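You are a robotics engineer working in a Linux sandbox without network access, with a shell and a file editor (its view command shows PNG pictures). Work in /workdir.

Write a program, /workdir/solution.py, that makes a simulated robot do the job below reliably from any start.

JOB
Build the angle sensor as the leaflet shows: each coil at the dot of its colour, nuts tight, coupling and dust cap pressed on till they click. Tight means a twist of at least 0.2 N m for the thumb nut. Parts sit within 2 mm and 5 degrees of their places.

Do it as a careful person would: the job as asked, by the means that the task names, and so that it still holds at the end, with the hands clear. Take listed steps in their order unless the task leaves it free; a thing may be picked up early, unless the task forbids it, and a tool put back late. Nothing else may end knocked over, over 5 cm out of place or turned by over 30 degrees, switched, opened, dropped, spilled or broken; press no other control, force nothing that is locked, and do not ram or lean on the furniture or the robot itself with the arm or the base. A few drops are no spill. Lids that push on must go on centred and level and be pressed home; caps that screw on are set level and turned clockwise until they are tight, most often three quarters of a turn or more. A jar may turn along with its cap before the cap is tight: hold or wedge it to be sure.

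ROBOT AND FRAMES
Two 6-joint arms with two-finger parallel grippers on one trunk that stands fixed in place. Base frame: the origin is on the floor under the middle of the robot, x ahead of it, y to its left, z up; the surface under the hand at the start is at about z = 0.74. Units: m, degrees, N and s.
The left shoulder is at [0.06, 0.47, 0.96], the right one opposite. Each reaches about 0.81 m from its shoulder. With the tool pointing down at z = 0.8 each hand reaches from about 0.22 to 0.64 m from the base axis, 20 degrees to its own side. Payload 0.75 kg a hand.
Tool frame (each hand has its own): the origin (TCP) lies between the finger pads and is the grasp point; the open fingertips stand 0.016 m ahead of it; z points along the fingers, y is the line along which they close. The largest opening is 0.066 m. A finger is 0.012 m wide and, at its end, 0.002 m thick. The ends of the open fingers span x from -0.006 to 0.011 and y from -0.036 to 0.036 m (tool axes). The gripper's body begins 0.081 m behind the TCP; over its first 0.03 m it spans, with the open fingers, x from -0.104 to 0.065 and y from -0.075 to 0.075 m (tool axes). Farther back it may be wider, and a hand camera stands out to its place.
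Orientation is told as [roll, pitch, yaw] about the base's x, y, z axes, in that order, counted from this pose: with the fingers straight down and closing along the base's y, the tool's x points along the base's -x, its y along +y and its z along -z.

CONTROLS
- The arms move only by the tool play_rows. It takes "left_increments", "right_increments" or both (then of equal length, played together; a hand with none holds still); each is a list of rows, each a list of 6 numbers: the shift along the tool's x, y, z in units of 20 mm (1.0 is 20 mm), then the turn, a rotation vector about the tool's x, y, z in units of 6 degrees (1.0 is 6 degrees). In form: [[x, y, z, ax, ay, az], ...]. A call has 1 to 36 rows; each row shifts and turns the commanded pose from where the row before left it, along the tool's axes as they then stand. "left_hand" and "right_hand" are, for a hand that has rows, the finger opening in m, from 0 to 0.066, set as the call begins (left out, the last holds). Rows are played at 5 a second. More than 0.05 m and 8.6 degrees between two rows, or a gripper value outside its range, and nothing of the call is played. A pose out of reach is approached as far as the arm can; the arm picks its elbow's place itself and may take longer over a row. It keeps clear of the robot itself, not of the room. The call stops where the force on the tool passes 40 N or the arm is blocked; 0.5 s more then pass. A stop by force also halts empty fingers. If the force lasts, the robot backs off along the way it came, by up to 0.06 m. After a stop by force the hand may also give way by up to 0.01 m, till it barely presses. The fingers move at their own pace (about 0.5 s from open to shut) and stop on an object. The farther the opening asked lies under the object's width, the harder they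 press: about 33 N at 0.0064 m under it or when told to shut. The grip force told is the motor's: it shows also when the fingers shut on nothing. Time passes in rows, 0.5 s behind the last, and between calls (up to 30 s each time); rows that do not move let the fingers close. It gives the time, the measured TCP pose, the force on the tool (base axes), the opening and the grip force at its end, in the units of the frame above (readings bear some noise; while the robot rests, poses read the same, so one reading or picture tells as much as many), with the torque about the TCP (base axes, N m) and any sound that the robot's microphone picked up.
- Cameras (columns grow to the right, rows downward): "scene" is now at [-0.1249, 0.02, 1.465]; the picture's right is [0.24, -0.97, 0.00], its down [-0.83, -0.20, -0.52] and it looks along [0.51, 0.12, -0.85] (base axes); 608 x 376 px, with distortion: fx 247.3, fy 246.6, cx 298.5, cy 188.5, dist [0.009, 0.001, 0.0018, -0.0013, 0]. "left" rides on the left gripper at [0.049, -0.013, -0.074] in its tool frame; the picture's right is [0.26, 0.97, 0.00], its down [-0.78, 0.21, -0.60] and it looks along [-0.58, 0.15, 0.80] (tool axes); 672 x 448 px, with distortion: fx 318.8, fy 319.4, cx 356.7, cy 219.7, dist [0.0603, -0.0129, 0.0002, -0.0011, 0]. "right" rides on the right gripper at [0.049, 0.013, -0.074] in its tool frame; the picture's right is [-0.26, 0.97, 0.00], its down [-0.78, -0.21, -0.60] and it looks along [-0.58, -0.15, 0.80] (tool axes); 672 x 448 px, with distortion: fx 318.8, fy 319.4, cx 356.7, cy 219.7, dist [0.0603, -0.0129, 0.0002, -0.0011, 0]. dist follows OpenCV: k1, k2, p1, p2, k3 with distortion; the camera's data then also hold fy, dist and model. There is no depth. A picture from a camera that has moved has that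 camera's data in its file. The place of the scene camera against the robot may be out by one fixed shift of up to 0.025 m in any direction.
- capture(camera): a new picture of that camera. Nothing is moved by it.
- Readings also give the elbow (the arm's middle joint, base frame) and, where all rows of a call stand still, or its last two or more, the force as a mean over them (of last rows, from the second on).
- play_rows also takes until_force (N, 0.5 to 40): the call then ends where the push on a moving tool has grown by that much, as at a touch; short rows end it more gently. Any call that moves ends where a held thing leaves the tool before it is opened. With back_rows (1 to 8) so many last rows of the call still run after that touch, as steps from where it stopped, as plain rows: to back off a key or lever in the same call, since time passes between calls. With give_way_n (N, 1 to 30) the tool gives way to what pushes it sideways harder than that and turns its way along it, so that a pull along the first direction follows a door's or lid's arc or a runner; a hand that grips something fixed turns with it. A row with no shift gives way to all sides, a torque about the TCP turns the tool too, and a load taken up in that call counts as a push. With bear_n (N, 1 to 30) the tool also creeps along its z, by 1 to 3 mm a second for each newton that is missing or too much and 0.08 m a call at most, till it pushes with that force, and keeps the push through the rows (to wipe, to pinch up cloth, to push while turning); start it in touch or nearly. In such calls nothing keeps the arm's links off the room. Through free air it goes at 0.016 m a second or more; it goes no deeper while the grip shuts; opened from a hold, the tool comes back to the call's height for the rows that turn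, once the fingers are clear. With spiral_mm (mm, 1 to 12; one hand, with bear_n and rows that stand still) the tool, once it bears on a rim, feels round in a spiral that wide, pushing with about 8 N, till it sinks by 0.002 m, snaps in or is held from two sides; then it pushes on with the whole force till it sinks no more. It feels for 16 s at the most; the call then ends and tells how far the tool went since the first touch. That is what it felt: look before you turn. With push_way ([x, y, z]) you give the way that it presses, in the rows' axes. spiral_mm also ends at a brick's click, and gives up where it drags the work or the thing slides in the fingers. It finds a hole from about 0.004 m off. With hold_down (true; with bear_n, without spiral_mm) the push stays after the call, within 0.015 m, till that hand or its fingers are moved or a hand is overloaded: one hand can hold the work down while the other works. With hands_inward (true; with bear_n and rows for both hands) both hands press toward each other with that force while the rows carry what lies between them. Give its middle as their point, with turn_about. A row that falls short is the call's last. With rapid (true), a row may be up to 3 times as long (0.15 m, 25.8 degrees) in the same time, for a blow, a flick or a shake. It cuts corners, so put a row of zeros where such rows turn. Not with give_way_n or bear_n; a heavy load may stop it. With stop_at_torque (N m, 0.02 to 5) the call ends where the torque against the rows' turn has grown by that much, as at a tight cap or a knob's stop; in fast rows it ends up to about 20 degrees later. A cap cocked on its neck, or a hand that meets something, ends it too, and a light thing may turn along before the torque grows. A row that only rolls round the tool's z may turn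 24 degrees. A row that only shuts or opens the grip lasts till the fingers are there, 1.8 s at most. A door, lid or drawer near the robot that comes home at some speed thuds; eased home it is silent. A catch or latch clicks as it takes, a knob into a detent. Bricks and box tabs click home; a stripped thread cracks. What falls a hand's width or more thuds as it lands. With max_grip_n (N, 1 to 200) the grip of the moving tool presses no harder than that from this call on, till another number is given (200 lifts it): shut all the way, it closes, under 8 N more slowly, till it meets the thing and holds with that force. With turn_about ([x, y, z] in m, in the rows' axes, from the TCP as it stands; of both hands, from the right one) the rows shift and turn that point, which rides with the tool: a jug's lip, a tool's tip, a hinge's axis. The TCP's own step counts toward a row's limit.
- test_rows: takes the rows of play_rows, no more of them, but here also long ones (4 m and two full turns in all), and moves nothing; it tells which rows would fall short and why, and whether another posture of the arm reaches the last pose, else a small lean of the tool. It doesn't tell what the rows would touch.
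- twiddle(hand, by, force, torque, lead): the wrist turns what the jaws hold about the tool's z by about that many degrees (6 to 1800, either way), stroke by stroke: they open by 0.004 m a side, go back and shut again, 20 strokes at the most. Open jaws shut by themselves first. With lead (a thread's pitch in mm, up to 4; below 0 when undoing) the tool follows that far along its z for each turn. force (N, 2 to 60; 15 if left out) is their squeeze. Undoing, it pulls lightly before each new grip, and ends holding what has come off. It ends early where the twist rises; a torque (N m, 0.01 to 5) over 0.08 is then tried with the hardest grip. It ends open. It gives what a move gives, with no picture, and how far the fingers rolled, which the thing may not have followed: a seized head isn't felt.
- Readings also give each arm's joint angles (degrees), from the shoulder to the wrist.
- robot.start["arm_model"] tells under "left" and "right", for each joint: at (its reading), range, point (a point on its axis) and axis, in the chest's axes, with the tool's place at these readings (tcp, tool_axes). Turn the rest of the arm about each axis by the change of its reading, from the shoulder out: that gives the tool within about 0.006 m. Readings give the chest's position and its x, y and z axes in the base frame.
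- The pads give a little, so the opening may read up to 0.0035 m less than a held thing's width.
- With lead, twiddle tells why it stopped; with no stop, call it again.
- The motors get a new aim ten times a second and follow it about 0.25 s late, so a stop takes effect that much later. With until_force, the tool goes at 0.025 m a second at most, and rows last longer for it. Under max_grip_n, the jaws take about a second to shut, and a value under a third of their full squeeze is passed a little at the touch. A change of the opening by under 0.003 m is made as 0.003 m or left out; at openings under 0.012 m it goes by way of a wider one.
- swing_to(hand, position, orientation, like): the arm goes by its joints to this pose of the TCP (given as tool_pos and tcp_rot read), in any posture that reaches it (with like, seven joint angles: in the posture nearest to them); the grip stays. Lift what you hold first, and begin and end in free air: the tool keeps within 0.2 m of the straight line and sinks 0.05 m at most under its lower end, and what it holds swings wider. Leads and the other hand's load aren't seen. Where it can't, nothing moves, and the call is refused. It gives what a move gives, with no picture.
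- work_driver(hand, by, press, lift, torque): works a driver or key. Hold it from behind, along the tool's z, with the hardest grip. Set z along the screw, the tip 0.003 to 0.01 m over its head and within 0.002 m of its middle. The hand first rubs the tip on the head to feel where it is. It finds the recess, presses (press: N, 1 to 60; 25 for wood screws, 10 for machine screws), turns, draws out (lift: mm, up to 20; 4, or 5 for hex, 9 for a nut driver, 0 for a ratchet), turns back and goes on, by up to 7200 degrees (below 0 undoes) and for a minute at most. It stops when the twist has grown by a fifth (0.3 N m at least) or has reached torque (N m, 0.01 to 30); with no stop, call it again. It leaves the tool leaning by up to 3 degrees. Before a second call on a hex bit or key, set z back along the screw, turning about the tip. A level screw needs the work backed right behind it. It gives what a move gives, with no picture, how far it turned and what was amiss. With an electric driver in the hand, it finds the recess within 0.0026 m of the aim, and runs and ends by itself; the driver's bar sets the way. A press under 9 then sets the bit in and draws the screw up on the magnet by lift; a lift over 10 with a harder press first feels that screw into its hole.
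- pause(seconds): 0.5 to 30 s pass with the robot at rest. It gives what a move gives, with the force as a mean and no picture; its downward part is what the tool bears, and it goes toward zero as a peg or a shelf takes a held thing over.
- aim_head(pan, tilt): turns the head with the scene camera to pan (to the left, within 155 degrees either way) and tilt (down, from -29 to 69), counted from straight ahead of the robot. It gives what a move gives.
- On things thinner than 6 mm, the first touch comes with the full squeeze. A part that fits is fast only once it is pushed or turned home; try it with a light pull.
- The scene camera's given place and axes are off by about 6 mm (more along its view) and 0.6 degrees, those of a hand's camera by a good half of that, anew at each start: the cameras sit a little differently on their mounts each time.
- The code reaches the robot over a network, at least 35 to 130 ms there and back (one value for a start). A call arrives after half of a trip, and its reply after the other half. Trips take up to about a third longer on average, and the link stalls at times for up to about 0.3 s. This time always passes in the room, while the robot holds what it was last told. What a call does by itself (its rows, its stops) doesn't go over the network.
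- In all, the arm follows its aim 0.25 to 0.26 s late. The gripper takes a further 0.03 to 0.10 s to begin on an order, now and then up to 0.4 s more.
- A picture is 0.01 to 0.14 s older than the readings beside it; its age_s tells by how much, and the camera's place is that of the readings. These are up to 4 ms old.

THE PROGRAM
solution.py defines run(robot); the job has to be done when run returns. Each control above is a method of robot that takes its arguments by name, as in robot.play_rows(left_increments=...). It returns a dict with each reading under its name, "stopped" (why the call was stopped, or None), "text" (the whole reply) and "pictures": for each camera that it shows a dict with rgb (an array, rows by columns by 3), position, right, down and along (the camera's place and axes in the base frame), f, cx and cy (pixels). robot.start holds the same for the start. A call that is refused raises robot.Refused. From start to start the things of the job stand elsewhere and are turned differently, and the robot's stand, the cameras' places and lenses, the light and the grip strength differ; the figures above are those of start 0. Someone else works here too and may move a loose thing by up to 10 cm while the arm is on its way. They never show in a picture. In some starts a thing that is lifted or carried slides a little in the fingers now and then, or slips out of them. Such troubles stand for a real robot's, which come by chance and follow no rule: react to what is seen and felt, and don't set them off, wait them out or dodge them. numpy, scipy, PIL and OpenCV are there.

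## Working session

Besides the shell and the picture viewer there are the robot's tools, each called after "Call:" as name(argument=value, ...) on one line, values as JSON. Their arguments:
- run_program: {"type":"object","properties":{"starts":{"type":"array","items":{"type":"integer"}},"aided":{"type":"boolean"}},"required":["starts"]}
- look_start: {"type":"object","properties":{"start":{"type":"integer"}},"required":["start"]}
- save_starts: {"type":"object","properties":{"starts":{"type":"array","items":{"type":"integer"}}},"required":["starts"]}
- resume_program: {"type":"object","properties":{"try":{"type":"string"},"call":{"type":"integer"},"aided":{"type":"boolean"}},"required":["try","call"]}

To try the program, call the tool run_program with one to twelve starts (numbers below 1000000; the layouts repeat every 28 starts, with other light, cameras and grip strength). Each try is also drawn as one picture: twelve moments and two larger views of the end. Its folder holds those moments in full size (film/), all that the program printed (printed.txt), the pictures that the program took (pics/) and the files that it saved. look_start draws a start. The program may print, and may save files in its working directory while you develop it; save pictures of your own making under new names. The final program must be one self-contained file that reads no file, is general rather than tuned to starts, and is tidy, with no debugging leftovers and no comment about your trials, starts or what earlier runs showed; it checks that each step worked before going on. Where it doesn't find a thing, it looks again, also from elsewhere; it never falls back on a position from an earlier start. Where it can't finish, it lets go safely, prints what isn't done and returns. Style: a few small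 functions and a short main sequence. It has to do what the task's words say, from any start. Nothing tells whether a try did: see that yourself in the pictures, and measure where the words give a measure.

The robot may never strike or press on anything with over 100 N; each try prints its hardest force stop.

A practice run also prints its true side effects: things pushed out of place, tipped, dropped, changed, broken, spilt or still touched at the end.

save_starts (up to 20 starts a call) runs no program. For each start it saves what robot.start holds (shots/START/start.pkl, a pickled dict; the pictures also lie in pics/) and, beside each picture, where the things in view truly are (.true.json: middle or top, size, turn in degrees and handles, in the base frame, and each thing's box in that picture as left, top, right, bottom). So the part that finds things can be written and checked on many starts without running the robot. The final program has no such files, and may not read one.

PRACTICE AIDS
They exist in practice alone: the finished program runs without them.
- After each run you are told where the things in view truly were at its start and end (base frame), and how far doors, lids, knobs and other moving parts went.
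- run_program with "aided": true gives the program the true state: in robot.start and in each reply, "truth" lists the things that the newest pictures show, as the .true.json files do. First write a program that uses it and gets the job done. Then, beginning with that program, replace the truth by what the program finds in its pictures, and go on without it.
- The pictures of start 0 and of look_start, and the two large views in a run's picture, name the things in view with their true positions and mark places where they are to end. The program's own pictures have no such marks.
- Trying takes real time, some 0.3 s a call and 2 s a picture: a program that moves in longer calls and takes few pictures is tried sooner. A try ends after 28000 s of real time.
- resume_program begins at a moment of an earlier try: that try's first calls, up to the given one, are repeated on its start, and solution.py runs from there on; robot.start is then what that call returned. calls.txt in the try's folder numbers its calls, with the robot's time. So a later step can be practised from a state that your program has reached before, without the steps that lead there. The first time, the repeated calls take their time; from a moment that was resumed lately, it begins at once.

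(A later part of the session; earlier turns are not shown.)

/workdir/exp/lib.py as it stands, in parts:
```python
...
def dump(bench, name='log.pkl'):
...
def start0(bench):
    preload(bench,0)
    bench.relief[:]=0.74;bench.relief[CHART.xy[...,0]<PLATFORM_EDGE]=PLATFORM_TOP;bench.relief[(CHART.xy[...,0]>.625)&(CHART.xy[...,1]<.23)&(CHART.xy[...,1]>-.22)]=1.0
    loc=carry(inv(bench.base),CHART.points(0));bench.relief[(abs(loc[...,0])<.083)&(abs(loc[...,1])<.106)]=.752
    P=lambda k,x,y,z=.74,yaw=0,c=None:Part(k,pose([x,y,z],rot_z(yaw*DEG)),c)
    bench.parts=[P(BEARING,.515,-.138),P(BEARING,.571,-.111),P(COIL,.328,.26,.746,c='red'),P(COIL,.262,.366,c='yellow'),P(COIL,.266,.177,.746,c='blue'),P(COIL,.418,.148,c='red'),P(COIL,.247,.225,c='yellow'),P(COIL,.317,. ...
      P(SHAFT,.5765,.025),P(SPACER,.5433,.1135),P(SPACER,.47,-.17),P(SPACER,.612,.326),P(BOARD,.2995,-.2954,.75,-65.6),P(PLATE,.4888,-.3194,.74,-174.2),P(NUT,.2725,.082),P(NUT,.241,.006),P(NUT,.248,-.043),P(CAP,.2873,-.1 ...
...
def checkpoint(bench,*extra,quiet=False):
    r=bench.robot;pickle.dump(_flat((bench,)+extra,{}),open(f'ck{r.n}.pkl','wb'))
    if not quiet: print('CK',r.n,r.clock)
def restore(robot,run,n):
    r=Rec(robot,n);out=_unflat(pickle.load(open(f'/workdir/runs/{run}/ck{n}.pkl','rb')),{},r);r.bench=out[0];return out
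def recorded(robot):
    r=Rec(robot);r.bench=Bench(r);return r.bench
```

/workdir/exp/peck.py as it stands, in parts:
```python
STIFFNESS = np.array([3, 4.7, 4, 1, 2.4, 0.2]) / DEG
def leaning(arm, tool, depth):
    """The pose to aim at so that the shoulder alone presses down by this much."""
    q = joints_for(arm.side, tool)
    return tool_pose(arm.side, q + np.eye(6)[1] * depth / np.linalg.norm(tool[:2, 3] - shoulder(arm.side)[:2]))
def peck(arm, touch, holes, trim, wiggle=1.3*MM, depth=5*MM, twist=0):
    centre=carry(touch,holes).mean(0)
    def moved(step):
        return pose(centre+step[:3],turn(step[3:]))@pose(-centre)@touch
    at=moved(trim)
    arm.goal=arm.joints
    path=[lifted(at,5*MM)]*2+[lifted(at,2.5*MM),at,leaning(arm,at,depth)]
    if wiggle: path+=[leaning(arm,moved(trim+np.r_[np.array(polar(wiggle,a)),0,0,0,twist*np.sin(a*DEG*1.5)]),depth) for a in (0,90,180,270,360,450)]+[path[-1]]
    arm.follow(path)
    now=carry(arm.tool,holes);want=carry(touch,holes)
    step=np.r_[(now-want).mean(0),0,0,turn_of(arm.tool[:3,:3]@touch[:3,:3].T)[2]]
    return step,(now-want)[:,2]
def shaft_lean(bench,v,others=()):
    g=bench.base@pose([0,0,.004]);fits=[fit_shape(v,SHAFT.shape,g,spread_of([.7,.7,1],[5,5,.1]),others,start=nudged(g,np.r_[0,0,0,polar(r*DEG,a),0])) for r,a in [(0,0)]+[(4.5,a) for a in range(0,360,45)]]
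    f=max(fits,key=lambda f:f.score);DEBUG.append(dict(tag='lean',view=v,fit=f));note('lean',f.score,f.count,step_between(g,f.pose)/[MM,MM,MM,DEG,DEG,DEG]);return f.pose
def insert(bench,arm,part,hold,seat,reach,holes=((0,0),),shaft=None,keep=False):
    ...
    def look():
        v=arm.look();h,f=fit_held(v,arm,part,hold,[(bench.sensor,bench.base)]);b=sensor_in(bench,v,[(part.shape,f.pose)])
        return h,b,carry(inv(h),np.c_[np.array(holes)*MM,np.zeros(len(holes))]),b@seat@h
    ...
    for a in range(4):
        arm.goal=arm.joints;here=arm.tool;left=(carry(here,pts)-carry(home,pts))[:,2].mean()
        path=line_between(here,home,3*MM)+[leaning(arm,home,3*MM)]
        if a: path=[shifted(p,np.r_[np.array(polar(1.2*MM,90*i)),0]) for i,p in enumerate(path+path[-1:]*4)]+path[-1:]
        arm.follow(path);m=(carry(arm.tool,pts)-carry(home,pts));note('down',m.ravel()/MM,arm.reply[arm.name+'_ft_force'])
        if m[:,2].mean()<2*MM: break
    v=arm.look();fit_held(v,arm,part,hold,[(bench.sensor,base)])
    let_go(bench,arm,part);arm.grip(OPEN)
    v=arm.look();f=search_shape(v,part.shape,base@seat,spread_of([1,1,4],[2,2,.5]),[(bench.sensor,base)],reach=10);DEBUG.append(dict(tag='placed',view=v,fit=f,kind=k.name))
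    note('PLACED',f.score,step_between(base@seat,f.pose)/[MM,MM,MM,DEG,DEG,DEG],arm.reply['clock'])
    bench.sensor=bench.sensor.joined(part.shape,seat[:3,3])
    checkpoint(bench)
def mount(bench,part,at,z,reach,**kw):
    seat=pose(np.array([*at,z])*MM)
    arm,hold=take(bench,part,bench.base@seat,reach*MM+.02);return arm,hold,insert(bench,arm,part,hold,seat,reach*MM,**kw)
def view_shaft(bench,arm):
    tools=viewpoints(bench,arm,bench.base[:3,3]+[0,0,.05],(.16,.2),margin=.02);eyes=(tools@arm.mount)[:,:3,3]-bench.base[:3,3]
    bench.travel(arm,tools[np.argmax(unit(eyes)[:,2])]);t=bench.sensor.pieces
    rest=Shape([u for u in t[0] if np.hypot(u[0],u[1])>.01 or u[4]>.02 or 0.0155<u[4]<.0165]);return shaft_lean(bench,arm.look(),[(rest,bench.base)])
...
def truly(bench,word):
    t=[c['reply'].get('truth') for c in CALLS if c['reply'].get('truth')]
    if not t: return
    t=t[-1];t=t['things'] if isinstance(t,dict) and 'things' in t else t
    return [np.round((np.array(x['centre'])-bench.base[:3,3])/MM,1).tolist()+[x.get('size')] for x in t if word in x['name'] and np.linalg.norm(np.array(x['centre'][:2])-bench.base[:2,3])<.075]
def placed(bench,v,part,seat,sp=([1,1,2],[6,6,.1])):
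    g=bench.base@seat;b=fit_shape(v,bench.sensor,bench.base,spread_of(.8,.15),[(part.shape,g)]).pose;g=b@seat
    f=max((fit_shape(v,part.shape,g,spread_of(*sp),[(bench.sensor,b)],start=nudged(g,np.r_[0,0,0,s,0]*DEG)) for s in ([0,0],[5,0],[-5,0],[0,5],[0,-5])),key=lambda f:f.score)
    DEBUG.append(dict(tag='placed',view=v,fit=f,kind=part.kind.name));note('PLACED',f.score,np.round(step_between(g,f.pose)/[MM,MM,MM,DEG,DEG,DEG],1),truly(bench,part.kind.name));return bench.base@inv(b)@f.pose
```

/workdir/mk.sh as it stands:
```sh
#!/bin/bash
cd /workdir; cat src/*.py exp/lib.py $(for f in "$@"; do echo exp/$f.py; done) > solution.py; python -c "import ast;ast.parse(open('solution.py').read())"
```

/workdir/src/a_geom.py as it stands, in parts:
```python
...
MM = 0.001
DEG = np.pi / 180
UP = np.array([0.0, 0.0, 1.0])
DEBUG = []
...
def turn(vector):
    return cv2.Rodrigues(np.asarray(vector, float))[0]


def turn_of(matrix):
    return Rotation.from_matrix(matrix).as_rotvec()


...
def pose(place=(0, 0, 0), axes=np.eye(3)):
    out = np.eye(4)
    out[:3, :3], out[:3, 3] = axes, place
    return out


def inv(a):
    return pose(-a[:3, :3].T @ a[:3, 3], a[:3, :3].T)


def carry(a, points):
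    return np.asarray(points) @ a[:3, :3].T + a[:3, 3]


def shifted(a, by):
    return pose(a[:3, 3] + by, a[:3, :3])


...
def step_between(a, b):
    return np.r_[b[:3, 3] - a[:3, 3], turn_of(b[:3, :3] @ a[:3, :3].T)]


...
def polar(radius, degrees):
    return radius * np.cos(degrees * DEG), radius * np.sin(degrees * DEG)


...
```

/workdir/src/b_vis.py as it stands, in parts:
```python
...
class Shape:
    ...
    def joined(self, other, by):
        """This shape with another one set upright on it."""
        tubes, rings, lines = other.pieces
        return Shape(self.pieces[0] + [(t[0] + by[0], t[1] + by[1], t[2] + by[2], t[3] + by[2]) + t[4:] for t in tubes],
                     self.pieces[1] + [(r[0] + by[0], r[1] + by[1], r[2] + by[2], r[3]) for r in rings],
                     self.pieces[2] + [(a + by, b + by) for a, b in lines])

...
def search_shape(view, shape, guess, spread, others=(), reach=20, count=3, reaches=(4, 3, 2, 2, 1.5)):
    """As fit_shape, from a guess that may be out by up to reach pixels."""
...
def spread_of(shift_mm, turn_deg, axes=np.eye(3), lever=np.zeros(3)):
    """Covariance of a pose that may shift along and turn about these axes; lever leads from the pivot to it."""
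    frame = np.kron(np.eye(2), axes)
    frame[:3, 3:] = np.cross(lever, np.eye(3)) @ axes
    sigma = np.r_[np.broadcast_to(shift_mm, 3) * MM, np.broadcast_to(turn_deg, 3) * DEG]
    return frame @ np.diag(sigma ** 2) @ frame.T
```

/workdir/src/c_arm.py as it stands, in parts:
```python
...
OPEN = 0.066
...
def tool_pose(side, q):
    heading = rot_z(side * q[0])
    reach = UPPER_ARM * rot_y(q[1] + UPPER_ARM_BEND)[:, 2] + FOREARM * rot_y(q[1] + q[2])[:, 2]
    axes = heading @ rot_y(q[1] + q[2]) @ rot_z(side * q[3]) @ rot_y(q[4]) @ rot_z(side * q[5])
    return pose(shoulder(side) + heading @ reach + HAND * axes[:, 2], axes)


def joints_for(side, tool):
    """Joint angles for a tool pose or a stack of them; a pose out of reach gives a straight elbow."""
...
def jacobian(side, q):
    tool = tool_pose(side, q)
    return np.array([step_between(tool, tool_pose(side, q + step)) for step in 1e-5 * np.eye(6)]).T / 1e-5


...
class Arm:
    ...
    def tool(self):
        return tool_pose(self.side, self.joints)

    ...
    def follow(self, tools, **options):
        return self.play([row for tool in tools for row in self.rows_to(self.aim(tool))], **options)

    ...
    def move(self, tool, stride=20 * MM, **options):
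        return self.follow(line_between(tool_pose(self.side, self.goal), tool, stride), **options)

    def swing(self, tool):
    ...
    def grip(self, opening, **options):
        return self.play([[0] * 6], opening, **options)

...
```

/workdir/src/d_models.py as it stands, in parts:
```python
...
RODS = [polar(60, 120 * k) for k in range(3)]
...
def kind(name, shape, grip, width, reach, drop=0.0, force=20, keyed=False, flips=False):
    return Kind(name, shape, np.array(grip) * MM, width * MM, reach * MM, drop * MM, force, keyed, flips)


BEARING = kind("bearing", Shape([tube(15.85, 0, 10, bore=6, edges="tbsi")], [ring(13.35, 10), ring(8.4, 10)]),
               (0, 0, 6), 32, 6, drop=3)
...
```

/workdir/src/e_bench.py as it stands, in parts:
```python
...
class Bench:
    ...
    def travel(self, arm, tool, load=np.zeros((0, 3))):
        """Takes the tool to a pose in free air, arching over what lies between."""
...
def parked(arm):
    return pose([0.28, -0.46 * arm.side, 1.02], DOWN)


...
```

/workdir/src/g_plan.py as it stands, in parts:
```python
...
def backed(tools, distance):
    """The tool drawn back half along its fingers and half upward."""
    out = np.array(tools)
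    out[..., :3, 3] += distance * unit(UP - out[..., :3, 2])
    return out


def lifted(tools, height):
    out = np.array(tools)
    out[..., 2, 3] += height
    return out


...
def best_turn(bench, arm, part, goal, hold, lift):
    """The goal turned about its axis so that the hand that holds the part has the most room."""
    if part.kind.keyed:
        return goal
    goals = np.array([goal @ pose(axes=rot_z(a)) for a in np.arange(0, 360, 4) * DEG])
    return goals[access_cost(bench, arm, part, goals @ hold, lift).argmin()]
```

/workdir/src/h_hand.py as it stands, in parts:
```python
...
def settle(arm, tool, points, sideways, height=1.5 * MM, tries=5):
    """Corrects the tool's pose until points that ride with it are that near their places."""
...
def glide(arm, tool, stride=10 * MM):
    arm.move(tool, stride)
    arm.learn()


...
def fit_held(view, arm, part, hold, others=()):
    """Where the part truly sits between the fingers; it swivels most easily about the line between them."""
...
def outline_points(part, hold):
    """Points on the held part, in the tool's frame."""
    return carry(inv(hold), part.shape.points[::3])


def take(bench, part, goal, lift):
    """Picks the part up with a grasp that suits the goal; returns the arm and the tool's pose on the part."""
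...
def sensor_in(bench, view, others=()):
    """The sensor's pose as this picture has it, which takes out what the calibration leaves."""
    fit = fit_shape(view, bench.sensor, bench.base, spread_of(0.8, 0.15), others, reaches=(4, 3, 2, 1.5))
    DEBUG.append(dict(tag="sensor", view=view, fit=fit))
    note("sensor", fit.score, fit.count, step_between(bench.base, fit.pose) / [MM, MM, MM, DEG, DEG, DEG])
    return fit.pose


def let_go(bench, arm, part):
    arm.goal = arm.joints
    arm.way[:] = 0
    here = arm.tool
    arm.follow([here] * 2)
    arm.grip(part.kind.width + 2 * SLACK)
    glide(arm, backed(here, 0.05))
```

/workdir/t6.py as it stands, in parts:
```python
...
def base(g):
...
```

Call:
run_program(starts=[0], aided=true)

```text
start 0: the program ran to its end; ended at 283 s after 138 calls; force stops 0; side effects: as bearing0 is still touched; picture: runs/021_start0/film.png
truly, at the start (base frame, m): coil middle [0.328, 0.26, 0.759], turned 67.0 degrees; coil middle [0.262, 0.366, 0.753], turned -124.0 degrees; coil middle [0.266, 0.177, 0.759], turned -90.0 degrees; coil middle [0.418, 0.148, 0.753], turned 80.0 degrees; coil middle [0.247, 0.225, 0.753], turned 107.0 degrees; coil middle [0.317, 0.411, 0.753], turned -1.0 degrees; ball bearing middle [0.517, -0.137, 0.745], turned -89.0 degrees; ball bearing middle [0.573, -0.11, 0.745], turned 113.0 degrees; magnet shaft middle [0.578, 0.025, 0.779], turned -77.0 degrees; spacer middle [0.544, 0.114, 0.759], turned -112.0 degrees; spacer middle [0.472, -0.169, 0.759], turned 136.0 degrees; spacer middle [0.612, 0.326, 0.759], turned 155.0 degrees; round circuit board middle [0.302, -0.296, 0.763], turned -155.0 degrees; end plate middle [0.491, -0.318, 0.751], turned 96.0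 degrees; thumb nut middle [0.273, 0.082, 0.747], turned -62.0 degrees; thumb nut middle [0.241, 0.006, 0.747], turned -85.0 degrees
truly, at the end (base frame, m): coil middle [0.328, 0.26, 0.759], turned 67.0 degrees; coil middle [0.262, 0.366, 0.753], turned -124.0 degrees; coil middle [0.266, 0.177, 0.759], turned -90.0 degrees; coil middle [0.418, 0.148, 0.753], turned 80.0 degrees; coil middle [0.247, 0.225, 0.753], turned 107.0 degrees; coil middle [0.317, 0.411, 0.753], turned -1.0 degrees; ball bearing middle [0.409, 0.003, 0.783], turned -60.0 degrees; ball bearing middle [0.573, -0.11, 0.745], turned 113.0 degrees; spacer middle [0.544, 0.114, 0.759], turned -112.0 degrees; spacer middle [0.472, -0.169, 0.759], turned 136.0 degrees; spacer middle [0.612, 0.326, 0.759], turned 155.0 degrees; round circuit board middle [0.302, -0.296, 0.763], turned -155.0 degrees; end plate middle [0.491, -0.318, 0.751], turned 96.0 degrees; thumb nut middle [0.273, 0.082, 0.747], turned -62.0 degrees; thumb nut middle [0.241, 0.006, 0.747], turned -85.0 degrees; thumb nut middle [0.248, -0.043, 0.747], turned -32.0 degrees
]
> [0.13, -0.13, -1.7] [5.0, 8.0, -0.0]
> [0.32, -0.15, -1.61] [3.0, 5.0, -2.0]
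> [0.18, -0.33, -1.59] [-0.0, 2.0, -3.0]
> [0.32, -0.15, -1.71] [7.0, 12.0, 1.0]
> [0.12, -0.53, -1.5] [-4.0, -3.0, -4.0]
> [0.44, -0.13, -1.5] [6.0, 9.0, -2.0]
held 0.63 145 [0.27, 0.03, -0.22, 0.23, 0.79, -0.0]
PLACED 0.79 [-0.3, -1.0, 0.5, -1.1, 0.0, 0.0] [[0.9, -0.3, 9.0, [0.032, 0.032, 0.01]]]
CK 27 None
take bearing right 5.63 0.0
held 0.56 167 [0.65, -0.41, 0.36, -0.21, 5.57, 0.09]
held 0.58 164 [0.55, -0.19, -1.09, 0.55, 0.82, -0.12]
> [0.07, -0.21, -1.26] [4.0, 6.0, -2.0]
> [0.04, -0.13, -1.14] [6.0, 12.0, 0.0]
> [-0.04, -0.09, -1.41] [6.0, 10.0, 0.0]
> [0.22, 0.31, -1.44] [6.0, 10.0, -1.0]
> [-0.06, -0.03, -1.44] [10.0, 13.0, -1.0]
> [-0.07, -0.03, -1.26] [3.0, 5.0, 1.0]
held 0.58 139 [-0.32, -0.13, 0.53, 0.93, 1.51, -0.22]
PLACED 0.74 [0.0, -0.5, 1.0, -2.2, 1.7, -0.0] [[-0.1, -0.3, 10.0, [0.032, 0.032, 0.01]]]
CK 56 None
take bearing left 6.38 0.0
held 0.62 163 [-0.03, -0.36, -0.35, -0.58, -1.35, -0.02]
held 0.68 162 [0.52, -0.02, -0.82, -1.49, 1.41, 0.04]
> [0.39, -0.02, -1.3] [-7.0, 9.0, 4.0]
> [0.85, -0.59, -1.27] [-1.0, 4.0, 6.0]
> [0.29, -0.11, -1.2] [-7.0, 12.0, 5.0]
> [0.44, -0.13, -1.19] [-7.0, 9.0, 4.0]
> [-1.14, -0.96, -0.18] [-8.0, 11.0, 6.0]
> [0.59, -0.21, -1.4] [-7.0, 11.0, 4.0]
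held 0.69 135 [0.65, -0.1, -0.73, 0.21, 3.61, -0.02]
PLACED 0.8 [-0.1, 0.2, -0.9, -8.5, -4.0, -0.0] [[0.9, 1.7, 8.0, [0.032, 0.032, 0.01]]]
CK 82 None
take bearing left 6.59 0.0
held 0.27 172 [0.48, -0.42, 2.79, -0.61, 6.32, 0.16]
held 0.48 168 [2.32, -0.25, -1.85, 0.7, 12.9, -0.39]
> [-1.5, -0.41, -2.04] [-6.0, 8.0, 3.0]
> [0.35, -0.98, -1.82] [-0.0, 2.0, 2.0]
> [-0.58, 0.06, -2.33] [-5.0, 7.0, 2.0]
> [0.03, -0.1, -2.63] [-1.0, 2.0, 2.0]
> [-0.47, 0.31, -2.74] [-1.0, 3.0, 2.0]
> [0.22, -0.3, -3.33] [-1.0, 4.0, 1.0]
held 0.53 140 [0.66, -0.03, -0.4, -0.33, 1.8, 0.22]
PLACED 0.63 [-0.6, 0.3, -0.9, 6.2, 9.5, 0.0] [[0.9, 0.7, 8.0, [0.032, 0.032, 0.01]]]
CK 111 None
take bearing left 6.78 0.0
held 0.14 62 [-2.01, 0.21, -1.14, -0.13, 1.89, 0.0]
held 0.66 61 [1.96, 1.54, -1.41, 2.08, 4.31, -0.52]
> [-0.38, -1.92, 2.75] [-9.0, 10.0, 20.0]
> [0.11, -1.26, 2.96] [-9.0, 8.0, 19.0]
> [0.37, -0.87, 3.04] [-8.0, 8.0, 19.0]
> [0.27, -0.89, 3.06] [-4.0, 2.0, 19.0]
> [0.99, 0.0, 2.54] [-7.0, 7.0, 18.0]
> [1.73, 1.46, -0.24] [-6.0, 8.0, 18.0]
held 0.76 52 [0.29, -2.18, 2.98, -1.28, -7.06, -0.41]
PLACED 0.29 [0.3, -0.1, 0.6, 3.0, 3.0, -0.0] [[-10.1, 3.7, 23.0, [0.032, 0.032, 0.01]]]
CK 138 None
```

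```bash
cd /workdir && cat >> exp/peck.py <<'EOF'
def pressing(arm, tool, point, force):
    """The pose to aim at so that a point that rides with the tool presses straight down with this force."""
    q = joints_for(arm.side, tool)
    load = np.r_[-force * UP, np.cross(tool[:3, :3] @ point, -force * UP)]
    return tool_pose(arm.side, q + jacobian(arm.side, q).T @ load / STIFFNESS)
EOF
cat > exp/e16.py <<'EOF'
def run(robot):
    bench=recorded(robot);start0(bench);P=bench.parts;part=P[0]
    try:
        for a in bench.arms: a.swing(parked(a))
        seat=pose([0,0,.0])
        part.kind=part.kind._replace(force=40)
        arm,hold=take(bench,part,bench.base@pose([0,0,.003]),.03)
        goal=best_turn(bench,arm,part,bench.base@pose([0,0,.003]),hold,.03);st=shifted(inv(bench.base)@goal,-.003*UP);goal=bench.base@st
        bench.travel(arm,lifted(goal@hold,.014),outline_points(part,hold))
        v=arm.look();hold,f=fit_held(v,arm,part,hold,[(bench.sensor,bench.base)]);b=sensor_in(bench,v,[(part.shape,f.pose)])
        pts=carry(inv(hold),[[0,0,0.]]);home=b@st@hold;trim=np.zeros(6)
        glide(arm,lifted(home,.011),3*MM);settle(arm,lifted(home,.011),pts,1.5*MM,1.2*MM,2)
        for n in range(6):
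            step,dz=peck(arm,lifted(home,.0058),pts,trim,1.3*MM,depth=6*MM)
            note('>',step[:3]/MM,np.round(arm.reply[arm.name+'_ft_force']))
            if dz.mean()<-1.3*MM: break
            trim-=.4*step*[1,1,0,0,0,0]
        checkpoint(bench,arm,part,hold,home,pts,st)
        here=arm.tool
        for F in (5,10,15,20,25,30):
            arm.move(pressing(arm,here,pts[0],F),3*MM);note('F',F,(carry(arm.tool,pts)-carry(home,pts))[0]/MM,np.round(arm.reply[arm.name+'_ft_force']),arm.reply['stopped'] or '',arm.reply['text'].split('\n')[-1][:80])
            if arm.reply['stopped']: arm.command=arm.reading;break
            v=arm.look();fit_held(v,arm,part,hold,[(bench.sensor,b)]);note(truly(bench,'bearing'))
        let_go(bench,arm,part);arm.grip(OPEN)
        placed(bench,arm.look(),part,st)
        checkpoint(bench)
    except Mishap: pass
    finally: dump(bench)
__n=note
def note(*a):
    if a[0] not in('loose','gripped','sensor'): __n(*a)
EOF
./mk.sh peck e16
```

```text
(no output)
```

Call:
run_program(starts=[0], aided=true)

```text
start 0: the program ran to its end; ended at 43 s after 34 calls; force stops 0; side effects: none; picture: runs/022_start0/film.png
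truly, at the start (base frame, m): coil middle [0.328, 0.26, 0.759], turned 67.0 degrees; coil middle [0.262, 0.366, 0.753], turned -124.0 degrees; coil middle [0.266, 0.177, 0.759], turned -90.0 degrees; coil middle [0.418, 0.148, 0.753], turned 80.0 degrees; coil middle [0.247, 0.225, 0.753], turned 107.0 degrees; coil middle [0.317, 0.411, 0.753], turned -1.0 degrees; ball bearing middle [0.517, -0.137, 0.745], turned -89.0 degrees; ball bearing middle [0.573, -0.11, 0.745], turned 113.0 degrees; magnet shaft middle [0.578, 0.025, 0.779], turned -77.0 degrees; spacer middle [0.544, 0.114, 0.759], turned -112.0 degrees; spacer middle [0.472, -0.169, 0.759], turned 136.0 degrees; spacer middle [0.612, 0.326, 0.759], turned 155.0 degrees; round circuit board middle [0.302, -0.296, 0.763], turned -155.0 degrees; end plate middle [0.491, -0.318, 0.751], turned 96.0 degrees; thumb nut middle [0.273, 0.082, 0.747], turned -62.0 degrees; thumb nut middle [0.241, 0.006, 0.747], turned -85.0 degrees
truly, at the end (base frame, m): coil middle [0.328, 0.26, 0.759], turned 67.0 degrees; coil middle [0.262, 0.366, 0.753], turned -124.0 degrees; coil middle [0.266, 0.177, 0.759], turned -90.0 degrees; coil middle [0.418, 0.148, 0.753], turned 80.0 degrees; coil middle [0.247, 0.225, 0.753], turned 107.0 degrees; coil middle [0.317, 0.411, 0.753], turned -1.0 degrees; ball bearing middle [0.42, 0.0, 0.769], turned -66.0 degrees; ball bearing middle [0.573, -0.11, 0.745], turned 113.0 degrees; magnet shaft middle [0.578, 0.025, 0.779], turned -77.0 degrees; spacer middle [0.544, 0.114, 0.759], turned -112.0 degrees; spacer middle [0.472, -0.169, 0.759], turned 136.0 degrees; spacer middle [0.612, 0.326, 0.759], turned 155.0 degrees; round circuit board middle [0.302, -0.296, 0.763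], turned -155.0 degrees; end plate middle [0.491, -0.318, 0.751], turned 96.0 degrees; thumb nut middle [0.273, 0.082, 0.747], turned -62.0 degrees; thumb nut middle [0.241, 0.006, 0.747], turned -85.0 degrees
take bearing right 1.82 0.0
held 0.69 163 [0.44, 1.75, -0.21, 0.97, -0.77, 0.06]
held 0.62 165 [0.09, 0.16, -0.23, 0.66, 0.31, 0.02]
> [-0.63, 0.1, -1.0] [6.0, 9.0, -1.0]
> [-0.61, 0.06, -1.72] [7.0, 10.0, -1.0]
CK 17 30.4
F 5 [-0.71, 0.0, 4.02] [-6.0, -10.0, 4.0]  head pan, tilt: [13.7, 58.5]
held 0.64 140 [1.15, 0.2, -1.58, -0.92, 2.03, 0.04]
[[0.9, 0.7, 10.0, [0.032, 0.032, 0.01]]]
F 10 [-0.76, -0.14, 3.56] [-2.0, -2.0, 9.0]  head pan, tilt: [13.7, 58.5]
held 0.65 139 [1.11, 0.27, -1.58, -1.01, 1.88, 0.04]
[[0.9, 0.7, 9.0, [0.032, 0.032, 0.01]]]
F 15 [-0.67, -0.07, 3.45] [1.0, 2.0, 15.0]  head pan, tilt: [13.7, 58.5]
held 0.65 139 [0.92, 0.18, -1.28, -0.85, 1.52, 0.03]
[[0.9, 0.7, 9.0, [0.032, 0.032, 0.01]]]
F 20 [-0.65, -0.01, 3.48] [7.0, 7.0, 17.0]  head pan, tilt: [13.7, 58.5]
held 0.64 138 [1.01, 0.2, -1.41, -0.75, 1.71, 0.03]
[[0.9, 0.7, 9.0, [0.032, 0.032, 0.01]]]
F 25 [-0.54, -0.01, 3.38] [8.0, 10.0, 24.0]  head pan, tilt: [13.7, 58.5]
held 0.62 140 [0.62, 0.12, -0.87, -0.24, 1.18, -0.0]
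[[0.9, 0.7, 9.0, [0.032, 0.032, 0.01]]]
F 30 [-0.64, -0.09, 3.39] [-3.0, -5.0, 26.0]  head pan, tilt: [13.7, 58.5]
held 0.62 141 [0.73, 0.18, -1.04, -0.57, 1.23, 0.01]
[[0.9, 0.7, 9.0, [0.032, 0.032, 0.01]]]
PLACED 0.81 [-0.6, -1.3, 0.7, -2.3, 1.8, 0.0] [[0.9, 0.7, 9.0, [0.032, 0.032, 0.01]]]
CK 34 None
```

```bash
cd /workdir && cat > exp/e17.py <<'EOF'
def run(robot):
    bench,arm,part,hold,home,pts,st=restore(robot,'022_start0',17)
    try:
        here=arm.tool;c=carry(here,pts)[0]
        def moved(step): return pose(c+step[:3],turn(step[3:]))@pose(-c)@here
        def rep(tag):
            m=(carry(arm.tool,pts)-carry(home,pts))[0]/MM;note(tag,np.round(m,1),np.round(turn_of(arm.tool[:3,:3]@home[:3,:3].T)/DEG,1),np.round(arm.reply[arm.name+'_ft_force']));return m[2]
        for r in (1.5,3):
          for a in range(0,360,60):
            arm.move(pressing(arm,moved(np.r_[np.array(polar(r*MM,a)),0,0,0,0]),pts[0],8),2*MM);rep('slide %.1f %d'%(r,a))
        arm.look();note(truly(bench,'bearing'))
        for t in (8,16,0,-12,0):
            arm.move(pressing(arm,moved(np.r_[0,0,0,0,0,t*DEG]),pts[0],12),2*MM);rep('twist %d'%t)
        arm.look();note(truly(bench,'bearing'))
        for a in range(0,720,90):
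            arm.move(pressing(arm,moved(np.r_[0,0,0,np.array(polar(3*DEG,a)),0]),pts[0],15),2*MM);rep('rock %d'%a)
        arm.look();note(truly(bench,'bearing'))
        let_go(bench,arm,part);arm.grip(OPEN)
        placed(bench,arm.look(),part,st)
    except Mishap: pass
    finally: dump(bench)
EOF
./mk.sh peck e17
```

```text
(no output)
```

Call:
resume_program(try="022_start0", call=17, aided=true)

```text
start 0: the program ran to its end; ended at 59 s after 33 calls; force stops 0; side effects: none; picture: runs/023_start0/film.png
truly, at the start (base frame, m): coil middle [0.328, 0.26, 0.759], turned 67.0 degrees; coil middle [0.262, 0.366, 0.753], turned -124.0 degrees; coil middle [0.266, 0.177, 0.759], turned -90.0 degrees; coil middle [0.418, 0.148, 0.753], turned 80.0 degrees; coil middle [0.247, 0.225, 0.753], turned 107.0 degrees; coil middle [0.317, 0.411, 0.753], turned -1.0 degrees; ball bearing middle [0.517, -0.137, 0.745], turned -89.0 degrees; ball bearing middle [0.573, -0.11, 0.745], turned 113.0 degrees; magnet shaft middle [0.578, 0.025, 0.779], turned -77.0 degrees; spacer middle [0.544, 0.114, 0.759], turned -112.0 degrees; spacer middle [0.472, -0.169, 0.759], turned 136.0 degrees; spacer middle [0.612, 0.326, 0.759], turned 155.0 degrees; round circuit board middle [0.302, -0.296, 0.763], turned -155.0 degrees; end plate middle [0.491, -0.318, 0.751], turned 96.0 degrees; thumb nut middle [0.273, 0.082, 0.747], turned -62.0 degrees; thumb nut middle [0.241, 0.006, 0.747], turned -85.0 degrees
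truly, at the end (base frame, m): coil middle [0.328, 0.26, 0.759], turned 67.0 degrees; coil middle [0.262, 0.366, 0.753], turned -124.0 degrees; coil middle [0.266, 0.177, 0.759], turned -90.0 degrees; coil middle [0.418, 0.148, 0.753], turned 80.0 degrees; coil middle [0.247, 0.225, 0.753], turned 107.0 degrees; coil middle [0.317, 0.411, 0.753], turned -1.0 degrees; ball bearing middle [0.42, 0.0, 0.77], turned -66.0 degrees; magnet shaft middle [0.578, 0.025, 0.779], turned -77.0 degrees; spacer middle [0.544, 0.114, 0.759], turned -112.0 degrees; spacer middle [0.472, -0.169, 0.759], turned 136.0 degrees; spacer middle [0.612, 0.326, 0.759], turned 155.0 degrees; round circuit board middle [0.302, -0.296, 0.763], turned -155.0 degrees; end plate middle [0.491, -0.318, 0.751], turned 96.0 degrees; thumb nut middle [0.273, 0.082, 0.747], turned -62.0 degrees; thumb nut middle [0.241, 0.006, 0.747], turned -85.0 degrees; thumb nut middle [0.248, -0.043, 0.747], turned -32.0 degrees
slide 1.5 0 [-0.5, 0.0, 3.9] [-0.1, 0.9, 0.1] [-2.0, -2.0, 8.0]
slide 1.5 60 [-0.4, 0.0, 3.9] [-0.1, 0.9, 0.1] [-3.0, -6.0, 7.0]
slide 1.5 120 [-0.5, 0.0, 4.0] [-0.1, 0.9, 0.1] [2.0, 2.0, 4.0]
slide 1.5 180 [-0.6, -0.1, 4.0] [-0.0, 0.9, 0.1] [12.0, 14.0, 2.0]
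slide 1.5 240 [-0.6, -0.0, 4.1] [0.1, 0.8, 0.1] [10.0, 14.0, 1.0]
slide 1.5 300 [-0.6, 0.0, 4.0] [0.2, 0.7, 0.1] [-0.0, 2.0, 6.0]
slide 3.0 0 [-0.6, -0.1, 3.8] [-0.2, 1.0, 0.1] [-8.0, -11.0, 8.0]
slide 3.0 60 [-0.5, 0.0, 3.2] [-0.6, 1.3, 0.1] [-9.0, -14.0, 9.0]
slide 3.0 120 [-0.5, 0.1, 3.3] [-0.3, 1.1, 0.0] [9.0, 9.0, 5.0]
slide 3.0 180 [-0.5, -0.0, 3.4] [0.1, 0.7, -0.0] [11.0, 14.0, 2.0]
slide 3.0 240 [-0.7, -0.1, 3.6] [0.5, 0.5, 0.0] [11.0, 16.0, 0.0]
slide 3.0 300 [-0.7, -0.3, 3.6] [0.2, 0.7, -0.0] [-6.0, -7.0, 5.0]
[[0.9, 0.7, 9.0, [0.032, 0.032, 0.01]]]
twist 8 [-0.9, 0.1, 3.4] [-0.1, 0.7, 7.3] [-5.0, -6.0, 11.0]
twist 16 [-0.1, -0.2, 3.7] [-0.1, 0.6, 15.3] [0.0, 0.0, 12.0]
twist 0 [0.1, -0.5, 3.5] [-0.1, 1.0, 0.5] [-3.0, -6.0, 10.0]
twist -12 [-0.3, -0.6, 3.5] [-0.2, 0.9, -11.4] [-3.0, -7.0, 12.0]
twist 0 [-0.6, -0.1, 3.6] [0.1, 0.9, -0.6] [6.0, 8.0, 5.0]
[[-0.1, 0.7, 9.0, [0.032, 0.032, 0.01]]]
rock 0 [-0.6, -0.2, 3.5] [2.7, 0.9, -0.3] [8.0, 11.0, 8.0]
rock 90 [-0.8, -0.3, 3.7] [-0.2, 3.5, -0.1] [-6.0, -7.0, 14.0]
rock 180 [-0.6, -0.5, 3.5] [-2.8, 1.3, -0.3] [-4.0, -8.0, 13.0]
rock 270 [-0.8, -0.6, 4.3] [-0.2, -2.0, -0.3] [9.0, 10.0, 8.0]
rock 360 [-0.8, -0.2, 3.8] [2.6, 0.5, -0.0] [8.0, 10.0, 8.0]
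rock 450 [-0.9, -0.3, 3.4] [-0.1, 3.4, 0.1] [-6.0, -6.0, 13.0]
rock 540 [-0.6, -0.5, 3.7] [-2.8, 1.3, -0.1] [-5.0, -7.0, 12.0]
rock 630 [-0.9, -0.1, 4.4] [-0.2, -1.8, -0.1] [9.0, 10.0, 10.0]
[[-0.1, 0.7, 10.0, [0.032, 0.032, 0.01]]]
PLACED 0.83 [-0.2, -0.6, 2.4, -1.1, -1.3, 0.0] [[0.9, 0.7, 10.0, [0.032, 0.032, 0.01]]]
```

```bash
cd /workdir && cat > exp/e17.py <<'EOF'
def run(robot):
    bench,=restore(robot,'022_start0',34);part=bench.parts[0];arm=bench.arms[1]
    try:
        arm.grip(.020);tip=np.array([.004,0,.016]);ax=arm.tool[:3,:3]
        t=pose(bench.base[:3,3]+[0,0,.014]-ax@tip,ax)
        glide(arm,lifted(t,.005));settle(arm,lifted(t,.005),tip,1*MM)
        arm.move(t,2*MM)
        for F in (4,8,12,16,20,25,30):
            arm.move(pressing(arm,pose(np.r_[t[:2,3],arm.tool[2,3]],ax),tip,F),3*MM);r=arm.reply;arm.look()
            note('F',F,(carry(arm.tool,tip)-bench.base[:3,3])/MM,np.round(r[arm.name+'_ft_force']),r['stopped'] or '',r['text'].split('\n')[-1][:60],truly(bench,'bearing'))
            if r['stopped']: arm.command=arm.reading;break
        arm.move(backed(t,.05));arm.grip(OPEN)
        placed(bench,arm.look(),part,pose());checkpoint(bench)
    except Mishap: pass
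    finally: dump(bench)
EOF
./mk.sh peck e17
```

```text
(no output)
```

Call:
resume_program(try="022_start0", call=34, aided=true)

```text
start 0: the program ran to its end; ended at 62 s after 25 calls; force stops 0; side effects: none; picture: runs/024_start0/film.png
truly, at the start (base frame, m): coil middle [0.328, 0.26, 0.759], turned 67.0 degrees; coil middle [0.262, 0.366, 0.753], turned -124.0 degrees; coil middle [0.266, 0.177, 0.759], turned -90.0 degrees; coil middle [0.418, 0.148, 0.753], turned 80.0 degrees; coil middle [0.247, 0.225, 0.753], turned 107.0 degrees; coil middle [0.317, 0.411, 0.753], turned -1.0 degrees; ball bearing middle [0.517, -0.137, 0.745], turned -89.0 degrees; ball bearing middle [0.573, -0.11, 0.745], turned 113.0 degrees; magnet shaft middle [0.578, 0.025, 0.779], turned -77.0 degrees; spacer middle [0.544, 0.114, 0.759], turned -112.0 degrees; spacer middle [0.472, -0.169, 0.759], turned 136.0 degrees; spacer middle [0.612, 0.326, 0.759], turned 155.0 degrees; round circuit board middle [0.302, -0.296, 0.763], turned -155.0 degrees; end plate middle [0.491, -0.318, 0.751], turned 96.0 degrees; thumb nut middle [0.273, 0.082, 0.747], turned -62.0 degrees; thumb nut middle [0.241, 0.006, 0.747], turned -85.0 degrees
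truly, at the end (base frame, m): coil middle [0.328, 0.26, 0.759], turned 67.0 degrees; coil middle [0.262, 0.366, 0.753], turned -124.0 degrees; coil middle [0.266, 0.177, 0.759], turned -90.0 degrees; coil middle [0.418, 0.148, 0.753], turned 80.0 degrees; coil middle [0.247, 0.225, 0.753], turned 107.0 degrees; coil middle [0.317, 0.411, 0.753], turned -1.0 degrees; ball bearing middle [0.42, 0.0, 0.765], turned -67.0 degrees; ball bearing middle [0.573, -0.11, 0.745], turned 113.0 degrees; magnet shaft middle [0.578, 0.025, 0.779], turned -77.0 degrees; spacer middle [0.544, 0.114, 0.759], turned -112.0 degrees; spacer middle [0.472, -0.169, 0.759], turned 136.0 degrees; spacer middle [0.612, 0.326, 0.759], turned 155.0 degrees; round circuit board middle [0.302, -0.296, 0.763], turned -155.0 degrees; end plate middle [0.491, -0.318, 0.751], turned 96.0 degrees; thumb nut middle [0.273, 0.082, 0.747], turned -62.0 degrees; thumb nut middle [0.241, 0.006, 0.747], turned -85.0 degrees
F 4 [-1.87, -1.59, 13.92] [-1.0, -2.0, 2.0]  head pan, tilt: [13.7, 58.5] [[0.9, 0.7, 9.0, [0.032, 0.032, 0.01]]]
F 8 [-1.31, -1.18, 12.32] [6.0, 7.0, 11.0]  head pan, tilt: [13.7, 58.5] [[0.9, 0.7, 8.0, [0.032, 0.032, 0.01]]]
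F 12 [-1.27, -1.07, 11.32] [5.0, 6.0, 14.0]  head pan, tilt: [13.7, 58.5] [[0.9, 0.7, 7.0, [0.032, 0.032, 0.01]]]
F 16 [-1.51, -1.38, 9.72] [-1.0, -2.0, 17.0]  head pan, tilt: [13.7, 58.5] [[0.9, 0.7, 5.0, [0.032, 0.032, 0.01]]]
F 20 [-1.33, -1.27, 9.64] [2.0, 1.0, 21.0]  head pan, tilt: [13.7, 58.5] [[0.9, 0.7, 5.0, [0.032, 0.032, 0.01]]]
F 25 [-1.22, -1.24, 9.55] [7.0, 9.0, 26.0]  head pan, tilt: [13.7, 58.5] [[0.9, 0.7, 5.0, [0.032, 0.032, 0.01]]]
F 30 [-1.32, -1.25, 9.55] [4.0, 4.0, 32.0]  head pan, tilt: [13.7, 58.5] [[0.9, 0.7, 5.0, [0.032, 0.032, 0.01]]]
PLACED 0.82 [-0.4, -0.7, -2.3, -1.0, 1.4, -0.0] [[0.9, 0.7, 5.0, [0.032, 0.032, 0.01]]]
CK 59 None
```

```bash
cd /workdir && python - <<'EOF'
s=open('exp/peck.py').read()
s=s.replace("g=bench.base@pose([0,0,.004]);fits=","g=bench.base@pose([0,0,.0]);fits=")
s=s.replace("""    v=arm.look();f=search_shape(v,part.shape,base@seat,spread_of([1,1,4],[2,2,.5]),[(bench.sensor,base)],reach=10);DEBUG.append(dict(tag='placed',view=v,fit=f,kind=k.name))
    note('PLACED',f.score,step_between(base@seat,f.pose)/[MM,MM,MM,DEG,DEG,DEG],arm.reply['clock'])
""","    placed(bench,arm.look(),part,seat)\n")
open('exp/peck.py','w').write(s)
EOF
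cat > exp/e14.py <<'EOF'
def run(robot):
    bench,=restore(robot,'024_start0',59);P=bench.parts
    bench.sensor=bench.sensor.joined(BEARING.shape,[0,0,0])
    try:
        mount(bench,P[8],(0,0),0,10)
        for i in range(3): mount(bench,P[9+i],RODS[i],0,57.4)
        s=view_shaft(bench,bench.arms[0])
        arm,_,_=mount(bench,P[12],(0,0),38,19.4,holes=RODS,shaft=s)
        mount(bench,P[13],(0,0),40,17.4,holes=RODS,shaft=s)
    except Mishap: pass
    finally: dump(bench)
__n=note
def note(*a):
    if a[0] not in('loose','gripped','sensor','held'): __n(*a)
EOF
./mk.sh peck e14
```

```text
(no output)
```

Call:
resume_program(try="024_start0", call=59, aided=true)

```text
start 0: the program ran to its end; ended at 345 s after 172 calls; force stops 0; side effects: none; picture: runs/025_start0/film.png
truly, at the start (base frame, m): coil middle [0.328, 0.26, 0.759], turned 67.0 degrees; coil middle [0.262, 0.366, 0.753], turned -124.0 degrees; coil middle [0.266, 0.177, 0.759], turned -90.0 degrees; coil middle [0.418, 0.148, 0.753], turned 80.0 degrees; coil middle [0.247, 0.225, 0.753], turned 107.0 degrees; coil middle [0.317, 0.411, 0.753], turned -1.0 degrees; ball bearing middle [0.517, -0.137, 0.745], turned -89.0 degrees; ball bearing middle [0.573, -0.11, 0.745], turned 113.0 degrees; magnet shaft middle [0.578, 0.025, 0.779], turned -77.0 degrees; spacer middle [0.544, 0.114, 0.759], turned -112.0 degrees; spacer middle [0.472, -0.169, 0.759], turned 136.0 degrees; spacer middle [0.612, 0.326, 0.759], turned 155.0 degrees; round circuit board middle [0.302, -0.296, 0.763], turned -155.0 degrees; end plate middle [0.491, -0.318, 0.751], turned 96.0 degrees; thumb nut middle [0.273, 0.082, 0.747], turned -62.0 degrees; thumb nut middle [0.241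, 0.006, 0.747], turned -85.0 degrees
truly, at the end (base frame, m): coil middle [0.328, 0.26, 0.759], turned 67.0 degrees; coil middle [0.262, 0.366, 0.753], turned -124.0 degrees; coil middle [0.266, 0.177, 0.759], turned -90.0 degrees; coil middle [0.418, 0.148, 0.753], turned 80.0 degrees; coil middle [0.247, 0.225, 0.753], turned 107.0 degrees; coil middle [0.317, 0.411, 0.753], turned -1.0 degrees; ball bearing middle [0.573, -0.11, 0.745], turned 113.0 degrees; magnet shaft middle [0.42, 0.0, 0.8], turned -133.0 degrees; spacer middle [0.48, 0.0, 0.779], turned -124.0 degrees; spacer middle [0.39, 0.052, 0.779], turned 167.0 degrees; spacer middle [0.39, -0.052, 0.779], turned 106.0 degrees; round circuit board middle [0.42, 0.0, 0.811], turned -90.0 degrees; end plate middle [0.421, 0.0, 0.811], turned -90.0 degrees; thumb nut middle [0.273, 0.082, 0.747], turned -62.0 degrees; thumb nut middle [0.241, 0.006, 0.747], turned -85.0 degrees; thumb nut middle [0.248, -0.043, 0.747], turned -32.0 degrees
take shaft left 0.98 33.0
> [-1.5, 0.2] -0.0 [-0.7] [-5.0, 7.0, -1.0]
> [-0.0, -0.8] 0.1 [-1.1] [-3.0, 5.0, -2.0]
> [0.2, -0.2] 0.0 [-0.2] [-5.0, 6.0, -0.0]
> [0.5, -0.1] 0.2 [-0.4] [-4.0, 3.0, -1.0]
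> [1.5, -0.1] 0.2 [0.7] [-4.0, 5.0, -1.0]
> [0.2, 0.5] 0.2 [-0.6] [-4.0, 5.0, -1.0]
> [0.1, 0.1] -0.1 [-1.9] [1.0, -0.0, -2.0]
> [0.2, -0.4] 0.1 [0.0] [-4.0, 4.0, -2.0]
> [1.8, -1.2] 0.3 [-1.2] [-6.0, 5.0, 1.0]
> [-0.7, -0.1] -0.0 [-4.3] [-2.0, 2.0, -1.0]
CK 92 124.5
down [-0.03, -0.3, 0.09] [-0.6, 1.8, 2.8]
PLACED 0.69 [0.1, -0.7, 0.8, -0.0, -0.1, -0.0] [[0.9, -0.3, 40.0, [0.038, 0.038, 0.079]]]
CK 99 None
take spacer left 0.31 18.0
> [-0.7, -0.3] -0.2 [-1.5] [-1.0, 3.0, 0.0]
> [-0.1, -0.5] -0.1 [0.5] [-1.0, 3.0, 3.0]
> [-1.0, 0.7] -0.3 [-3.4] [-7.0, 8.0, 0.0]
CK 116 158.6
down [-0.16, -0.72, 1.7] [2.6, -1.2, 2.3]
PLACED 0.92 [0.5, -0.3, -0.5, -0.6, -0.8, -0.0] [[60.9, 0.7, 19.0, [0.014, 0.014, 0.038]]]
CK 123 None
take spacer right 0.15 12.0
> [-0.3, 0.5] -0.2 [-0.6] [9.0, 16.0, -0.0]
> [-0.0, 0.4] -0.1 [-2.5] [10.0, 16.0, 0.0]
CK 143 203.0
down [1.2, 1.94, 3.69] [2.2, 4.3, 1.8]
down [1.05, 1.98, 1.91] [0.5, 0.9, 1.5]
PLACED 0.73 [0.3, 0.5, -0.1, 1.2, -0.9, 0.0] [[60.9, 0.7, 19.0, [0.014, 0.014, 0.038]], [-30.1, 51.7, 19.0, [0.014, 0.014, 0.038]]]
CK 151 None
take spacer left 0.15 12.0
> [-1.0, 1.6] -0.3 [-9.3] [-2.0, 2.0, -0.0]
CK 169 246.0
down [0.03, -0.23, -1.24] [4.1, -5.9, 7.4]
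PLACED 0.66 [-0.3, -0.3, -0.2, -0.1, 0.3, -0.0] [[60.9, 0.7, 19.0, [0.014, 0.014, 0.038]], [-30.1, 52.7, 19.0, [0.014, 0.014, 0.038]], [-29.1, -51.3, 19.0, [0.014, 0.014, 0.038]]]
CK 176 None
lean 0.63 212 [-0.46, 0.08, 0.89, 0.06, -0.18, 0.0]
take board right 0.0 0.0
> [-0.4, -0.6] -0.0 [-0.9, -1.1, -0.2] [2.0, 4.0, -2.0]
> [-0.5, -0.4] -0.1 [-2.3, -2.3, -1.3] [5.0, 10.0, -2.0]
> [-0.4, -0.5] 0.2 [-5.5, -5.5, -5.0] [8.0, 13.0, -2.0]
CK 199 294.9
down [-0.41, -0.1, 1.58, -0.51, -0.28, 1.63, -0.31, -0.28, 1.34] [0.1, 1.6, 1.2]
PLACED 0.66 [-0.3, -0.5, -0.5, 0.0, -0.1, 0.1] [[-0.1, -0.3, 51.0, [0.136, 0.136, 0.026]]]
CK 206 None
take end plate right 0.03 6.0
> [-1.2, 0.1] -0.3 [-6.9, -6.2, -5.7] [5.0, 8.0, -2.0]
CK 224 338.7
down [0.61, 0.35, 0.54, 0.72, 0.53, 0.68, 0.51, 0.53, 0.09] [0.9, 1.2, 1.0]
PLACED 0.72 [0.8, 0.3, 0.1, -0.1, 0.0, -0.0] [[1.9, 0.7, 51.0, [0.14, 0.14, 0.022]]]
CK 231 None
```

```bash
cd /workdir && python - <<'EOF'
s=open('exp/peck.py').read()
a=s.index('def peck(');b=s.index('def shaft_lean')
s=s[:a]+'''def peck(arm, touch, holes, trim, wiggle=1.3*MM, force=5, twist=0):
    centre=carry(touch,holes).mean(0)
    def moved(step):
        return pose(centre+step[:3],turn(step[3:]))@pose(-centre)@touch
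    def down(t,f=1): return leaning(arm,pressing(arm,t,holes.mean(0),force*f*.5),force*f*.5*MM)
    at=moved(trim)
    arm.goal=arm.joints
    path=[lifted(at,5*MM)]*2+[lifted(at,2.5*MM),at,down(at,.5),down(at)]
    if wiggle: path+=[down(moved(trim+np.r_[np.array(polar(wiggle,a)),0,0,0,twist*np.sin(a*DEG*1.5)])) for a in (0,90,180,270,360,450)]+[path[-1]]
    arm.follow(path)
    now=carry(arm.tool,holes);want=carry(touch,holes)
    step=np.r_[(now-want).mean(0),0,0,turn_of(arm.tool[:3,:3]@touch[:3,:3].T)[2]]
    return step,(now-want)[:,2]
def press(bench,arm,point,ax,opening,force):
    arm.grip(opening);tip=np.array([.004,0,.016]);t=pose(point-ax@tip,ax)
    glide(arm,lifted(t,.006));settle(arm,lifted(t,.006),tip,1*MM)
    arm.move(t,2*MM)
    for F in (force*.4,force*.7,force,force):
        arm.move(pressing(arm,pose(np.r_[t[:2,3],arm.tool[2,3]],ax),tip,F),3*MM);r=arm.reply
        note('F',F,(carry(arm.tool,tip)-point)/MM,np.round(r[arm.name+'_ft_force']),r['stopped'] or '',[l for l in r['text'].split('\\n') if 'sound' in l or 'click' in l or 'hear' in l])
        if r['stopped']: arm.command=arm.reading;break
    arm.goal=arm.joints;arm.move(lifted(t,.005));arm.move(backed(t,.05));arm.grip(OPEN)
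def hover(bench,arm,part,hold,seat,up):
    goal=best_turn(bench,arm,part,bench.base@seat,hold,up+.01);seat=inv(bench.base)@goal
    bench.travel(arm,lifted(goal@hold,up+.01),outline_points(part,hold))
    v=arm.look();hold,f=fit_held(v,arm,part,hold,[(bench.sensor,bench.base)]);b=sensor_in(bench,v,[(part.shape,f.pose)])
    pts=carry(inv(hold),[[0,0,0.]]);home=b@seat@hold
    glide(arm,lifted(home,up+.005),3*MM);settle(arm,lifted(home,up+.005),pts,1.5*MM,1.2*MM,2)
    return hold,home,pts,seat
def pecks(arm,t,pts,enough,n=10,**k):
    trim=np.zeros(6)
    for i in range(n):
        step,dz=peck(arm,t,pts,trim,**k);note('>',np.round(step[:3]/MM,1),np.round(arm.reply[arm.name+'_ft_force']))
        if dz.mean()<-enough*MM: return True
        trim-=.4*step*[1,1,0,0,0,0]
'''+s[b:]
open('exp/peck.py','w').write(s)
EOF
cat > exp/e15.py <<'EOF'
def run(robot):
    bench,=restore(robot,'025_start0',231);P=bench.parts
    try:
        part=P[1];part.kind=part.kind._replace(force=40)
        arm,hold=take(bench,part,bench.base@pose([0,0,.059]),.04)
        hold,home,pts,seat=hover(bench,arm,part,hold,pose([0,0,.059]),.02)
        if not pecks(arm,lifted(home,.02),pts,2.5): raise Mishap
        if not pecks(arm,lifted(home,.009),pts,2.5): raise Mishap
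        pecks(arm,lifted(home,.003),pts,1.5,3)
        fit_held(arm.look(),arm,part,hold,[(bench.sensor,bench.base)]);note(truly(bench,'bearing'))
        let_go(bench,arm,part)
        press(bench,arm,bench.base[:3,3]+[0,0,.069],home[:3,:3],.02,25)
        placed(bench,arm.look(),part,pose([0,0,.055]));bench.sensor=bench.sensor.joined(part.shape,[0,0,.055]);checkpoint(bench)
        part=P[14];part.kind=part.kind._replace(force=40)
        arm,hold=take(bench,part,bench.base@pose(np.r_[RODS[1],55]*MM),.03)
        hold,home,pts,seat=hover(bench,arm,part,hold,pose(np.r_[RODS[1],52]*MM),.0054)
        pecks(arm,lifted(home,.0054),pts,2.5,4)
        fit_held(arm.look(),arm,part,hold,[(bench.sensor,bench.base)]);note(truly(bench,'nut'))
        checkpoint(bench,arm,part,hold,home,pts,seat)
    except Mishap: pass
    finally: dump(bench)
__n=note
def note(*a):
    if a[0] not in('loose','gripped','sensor'): __n(*a)
EOF
./mk.sh peck e15
```

```text
(no output)
```

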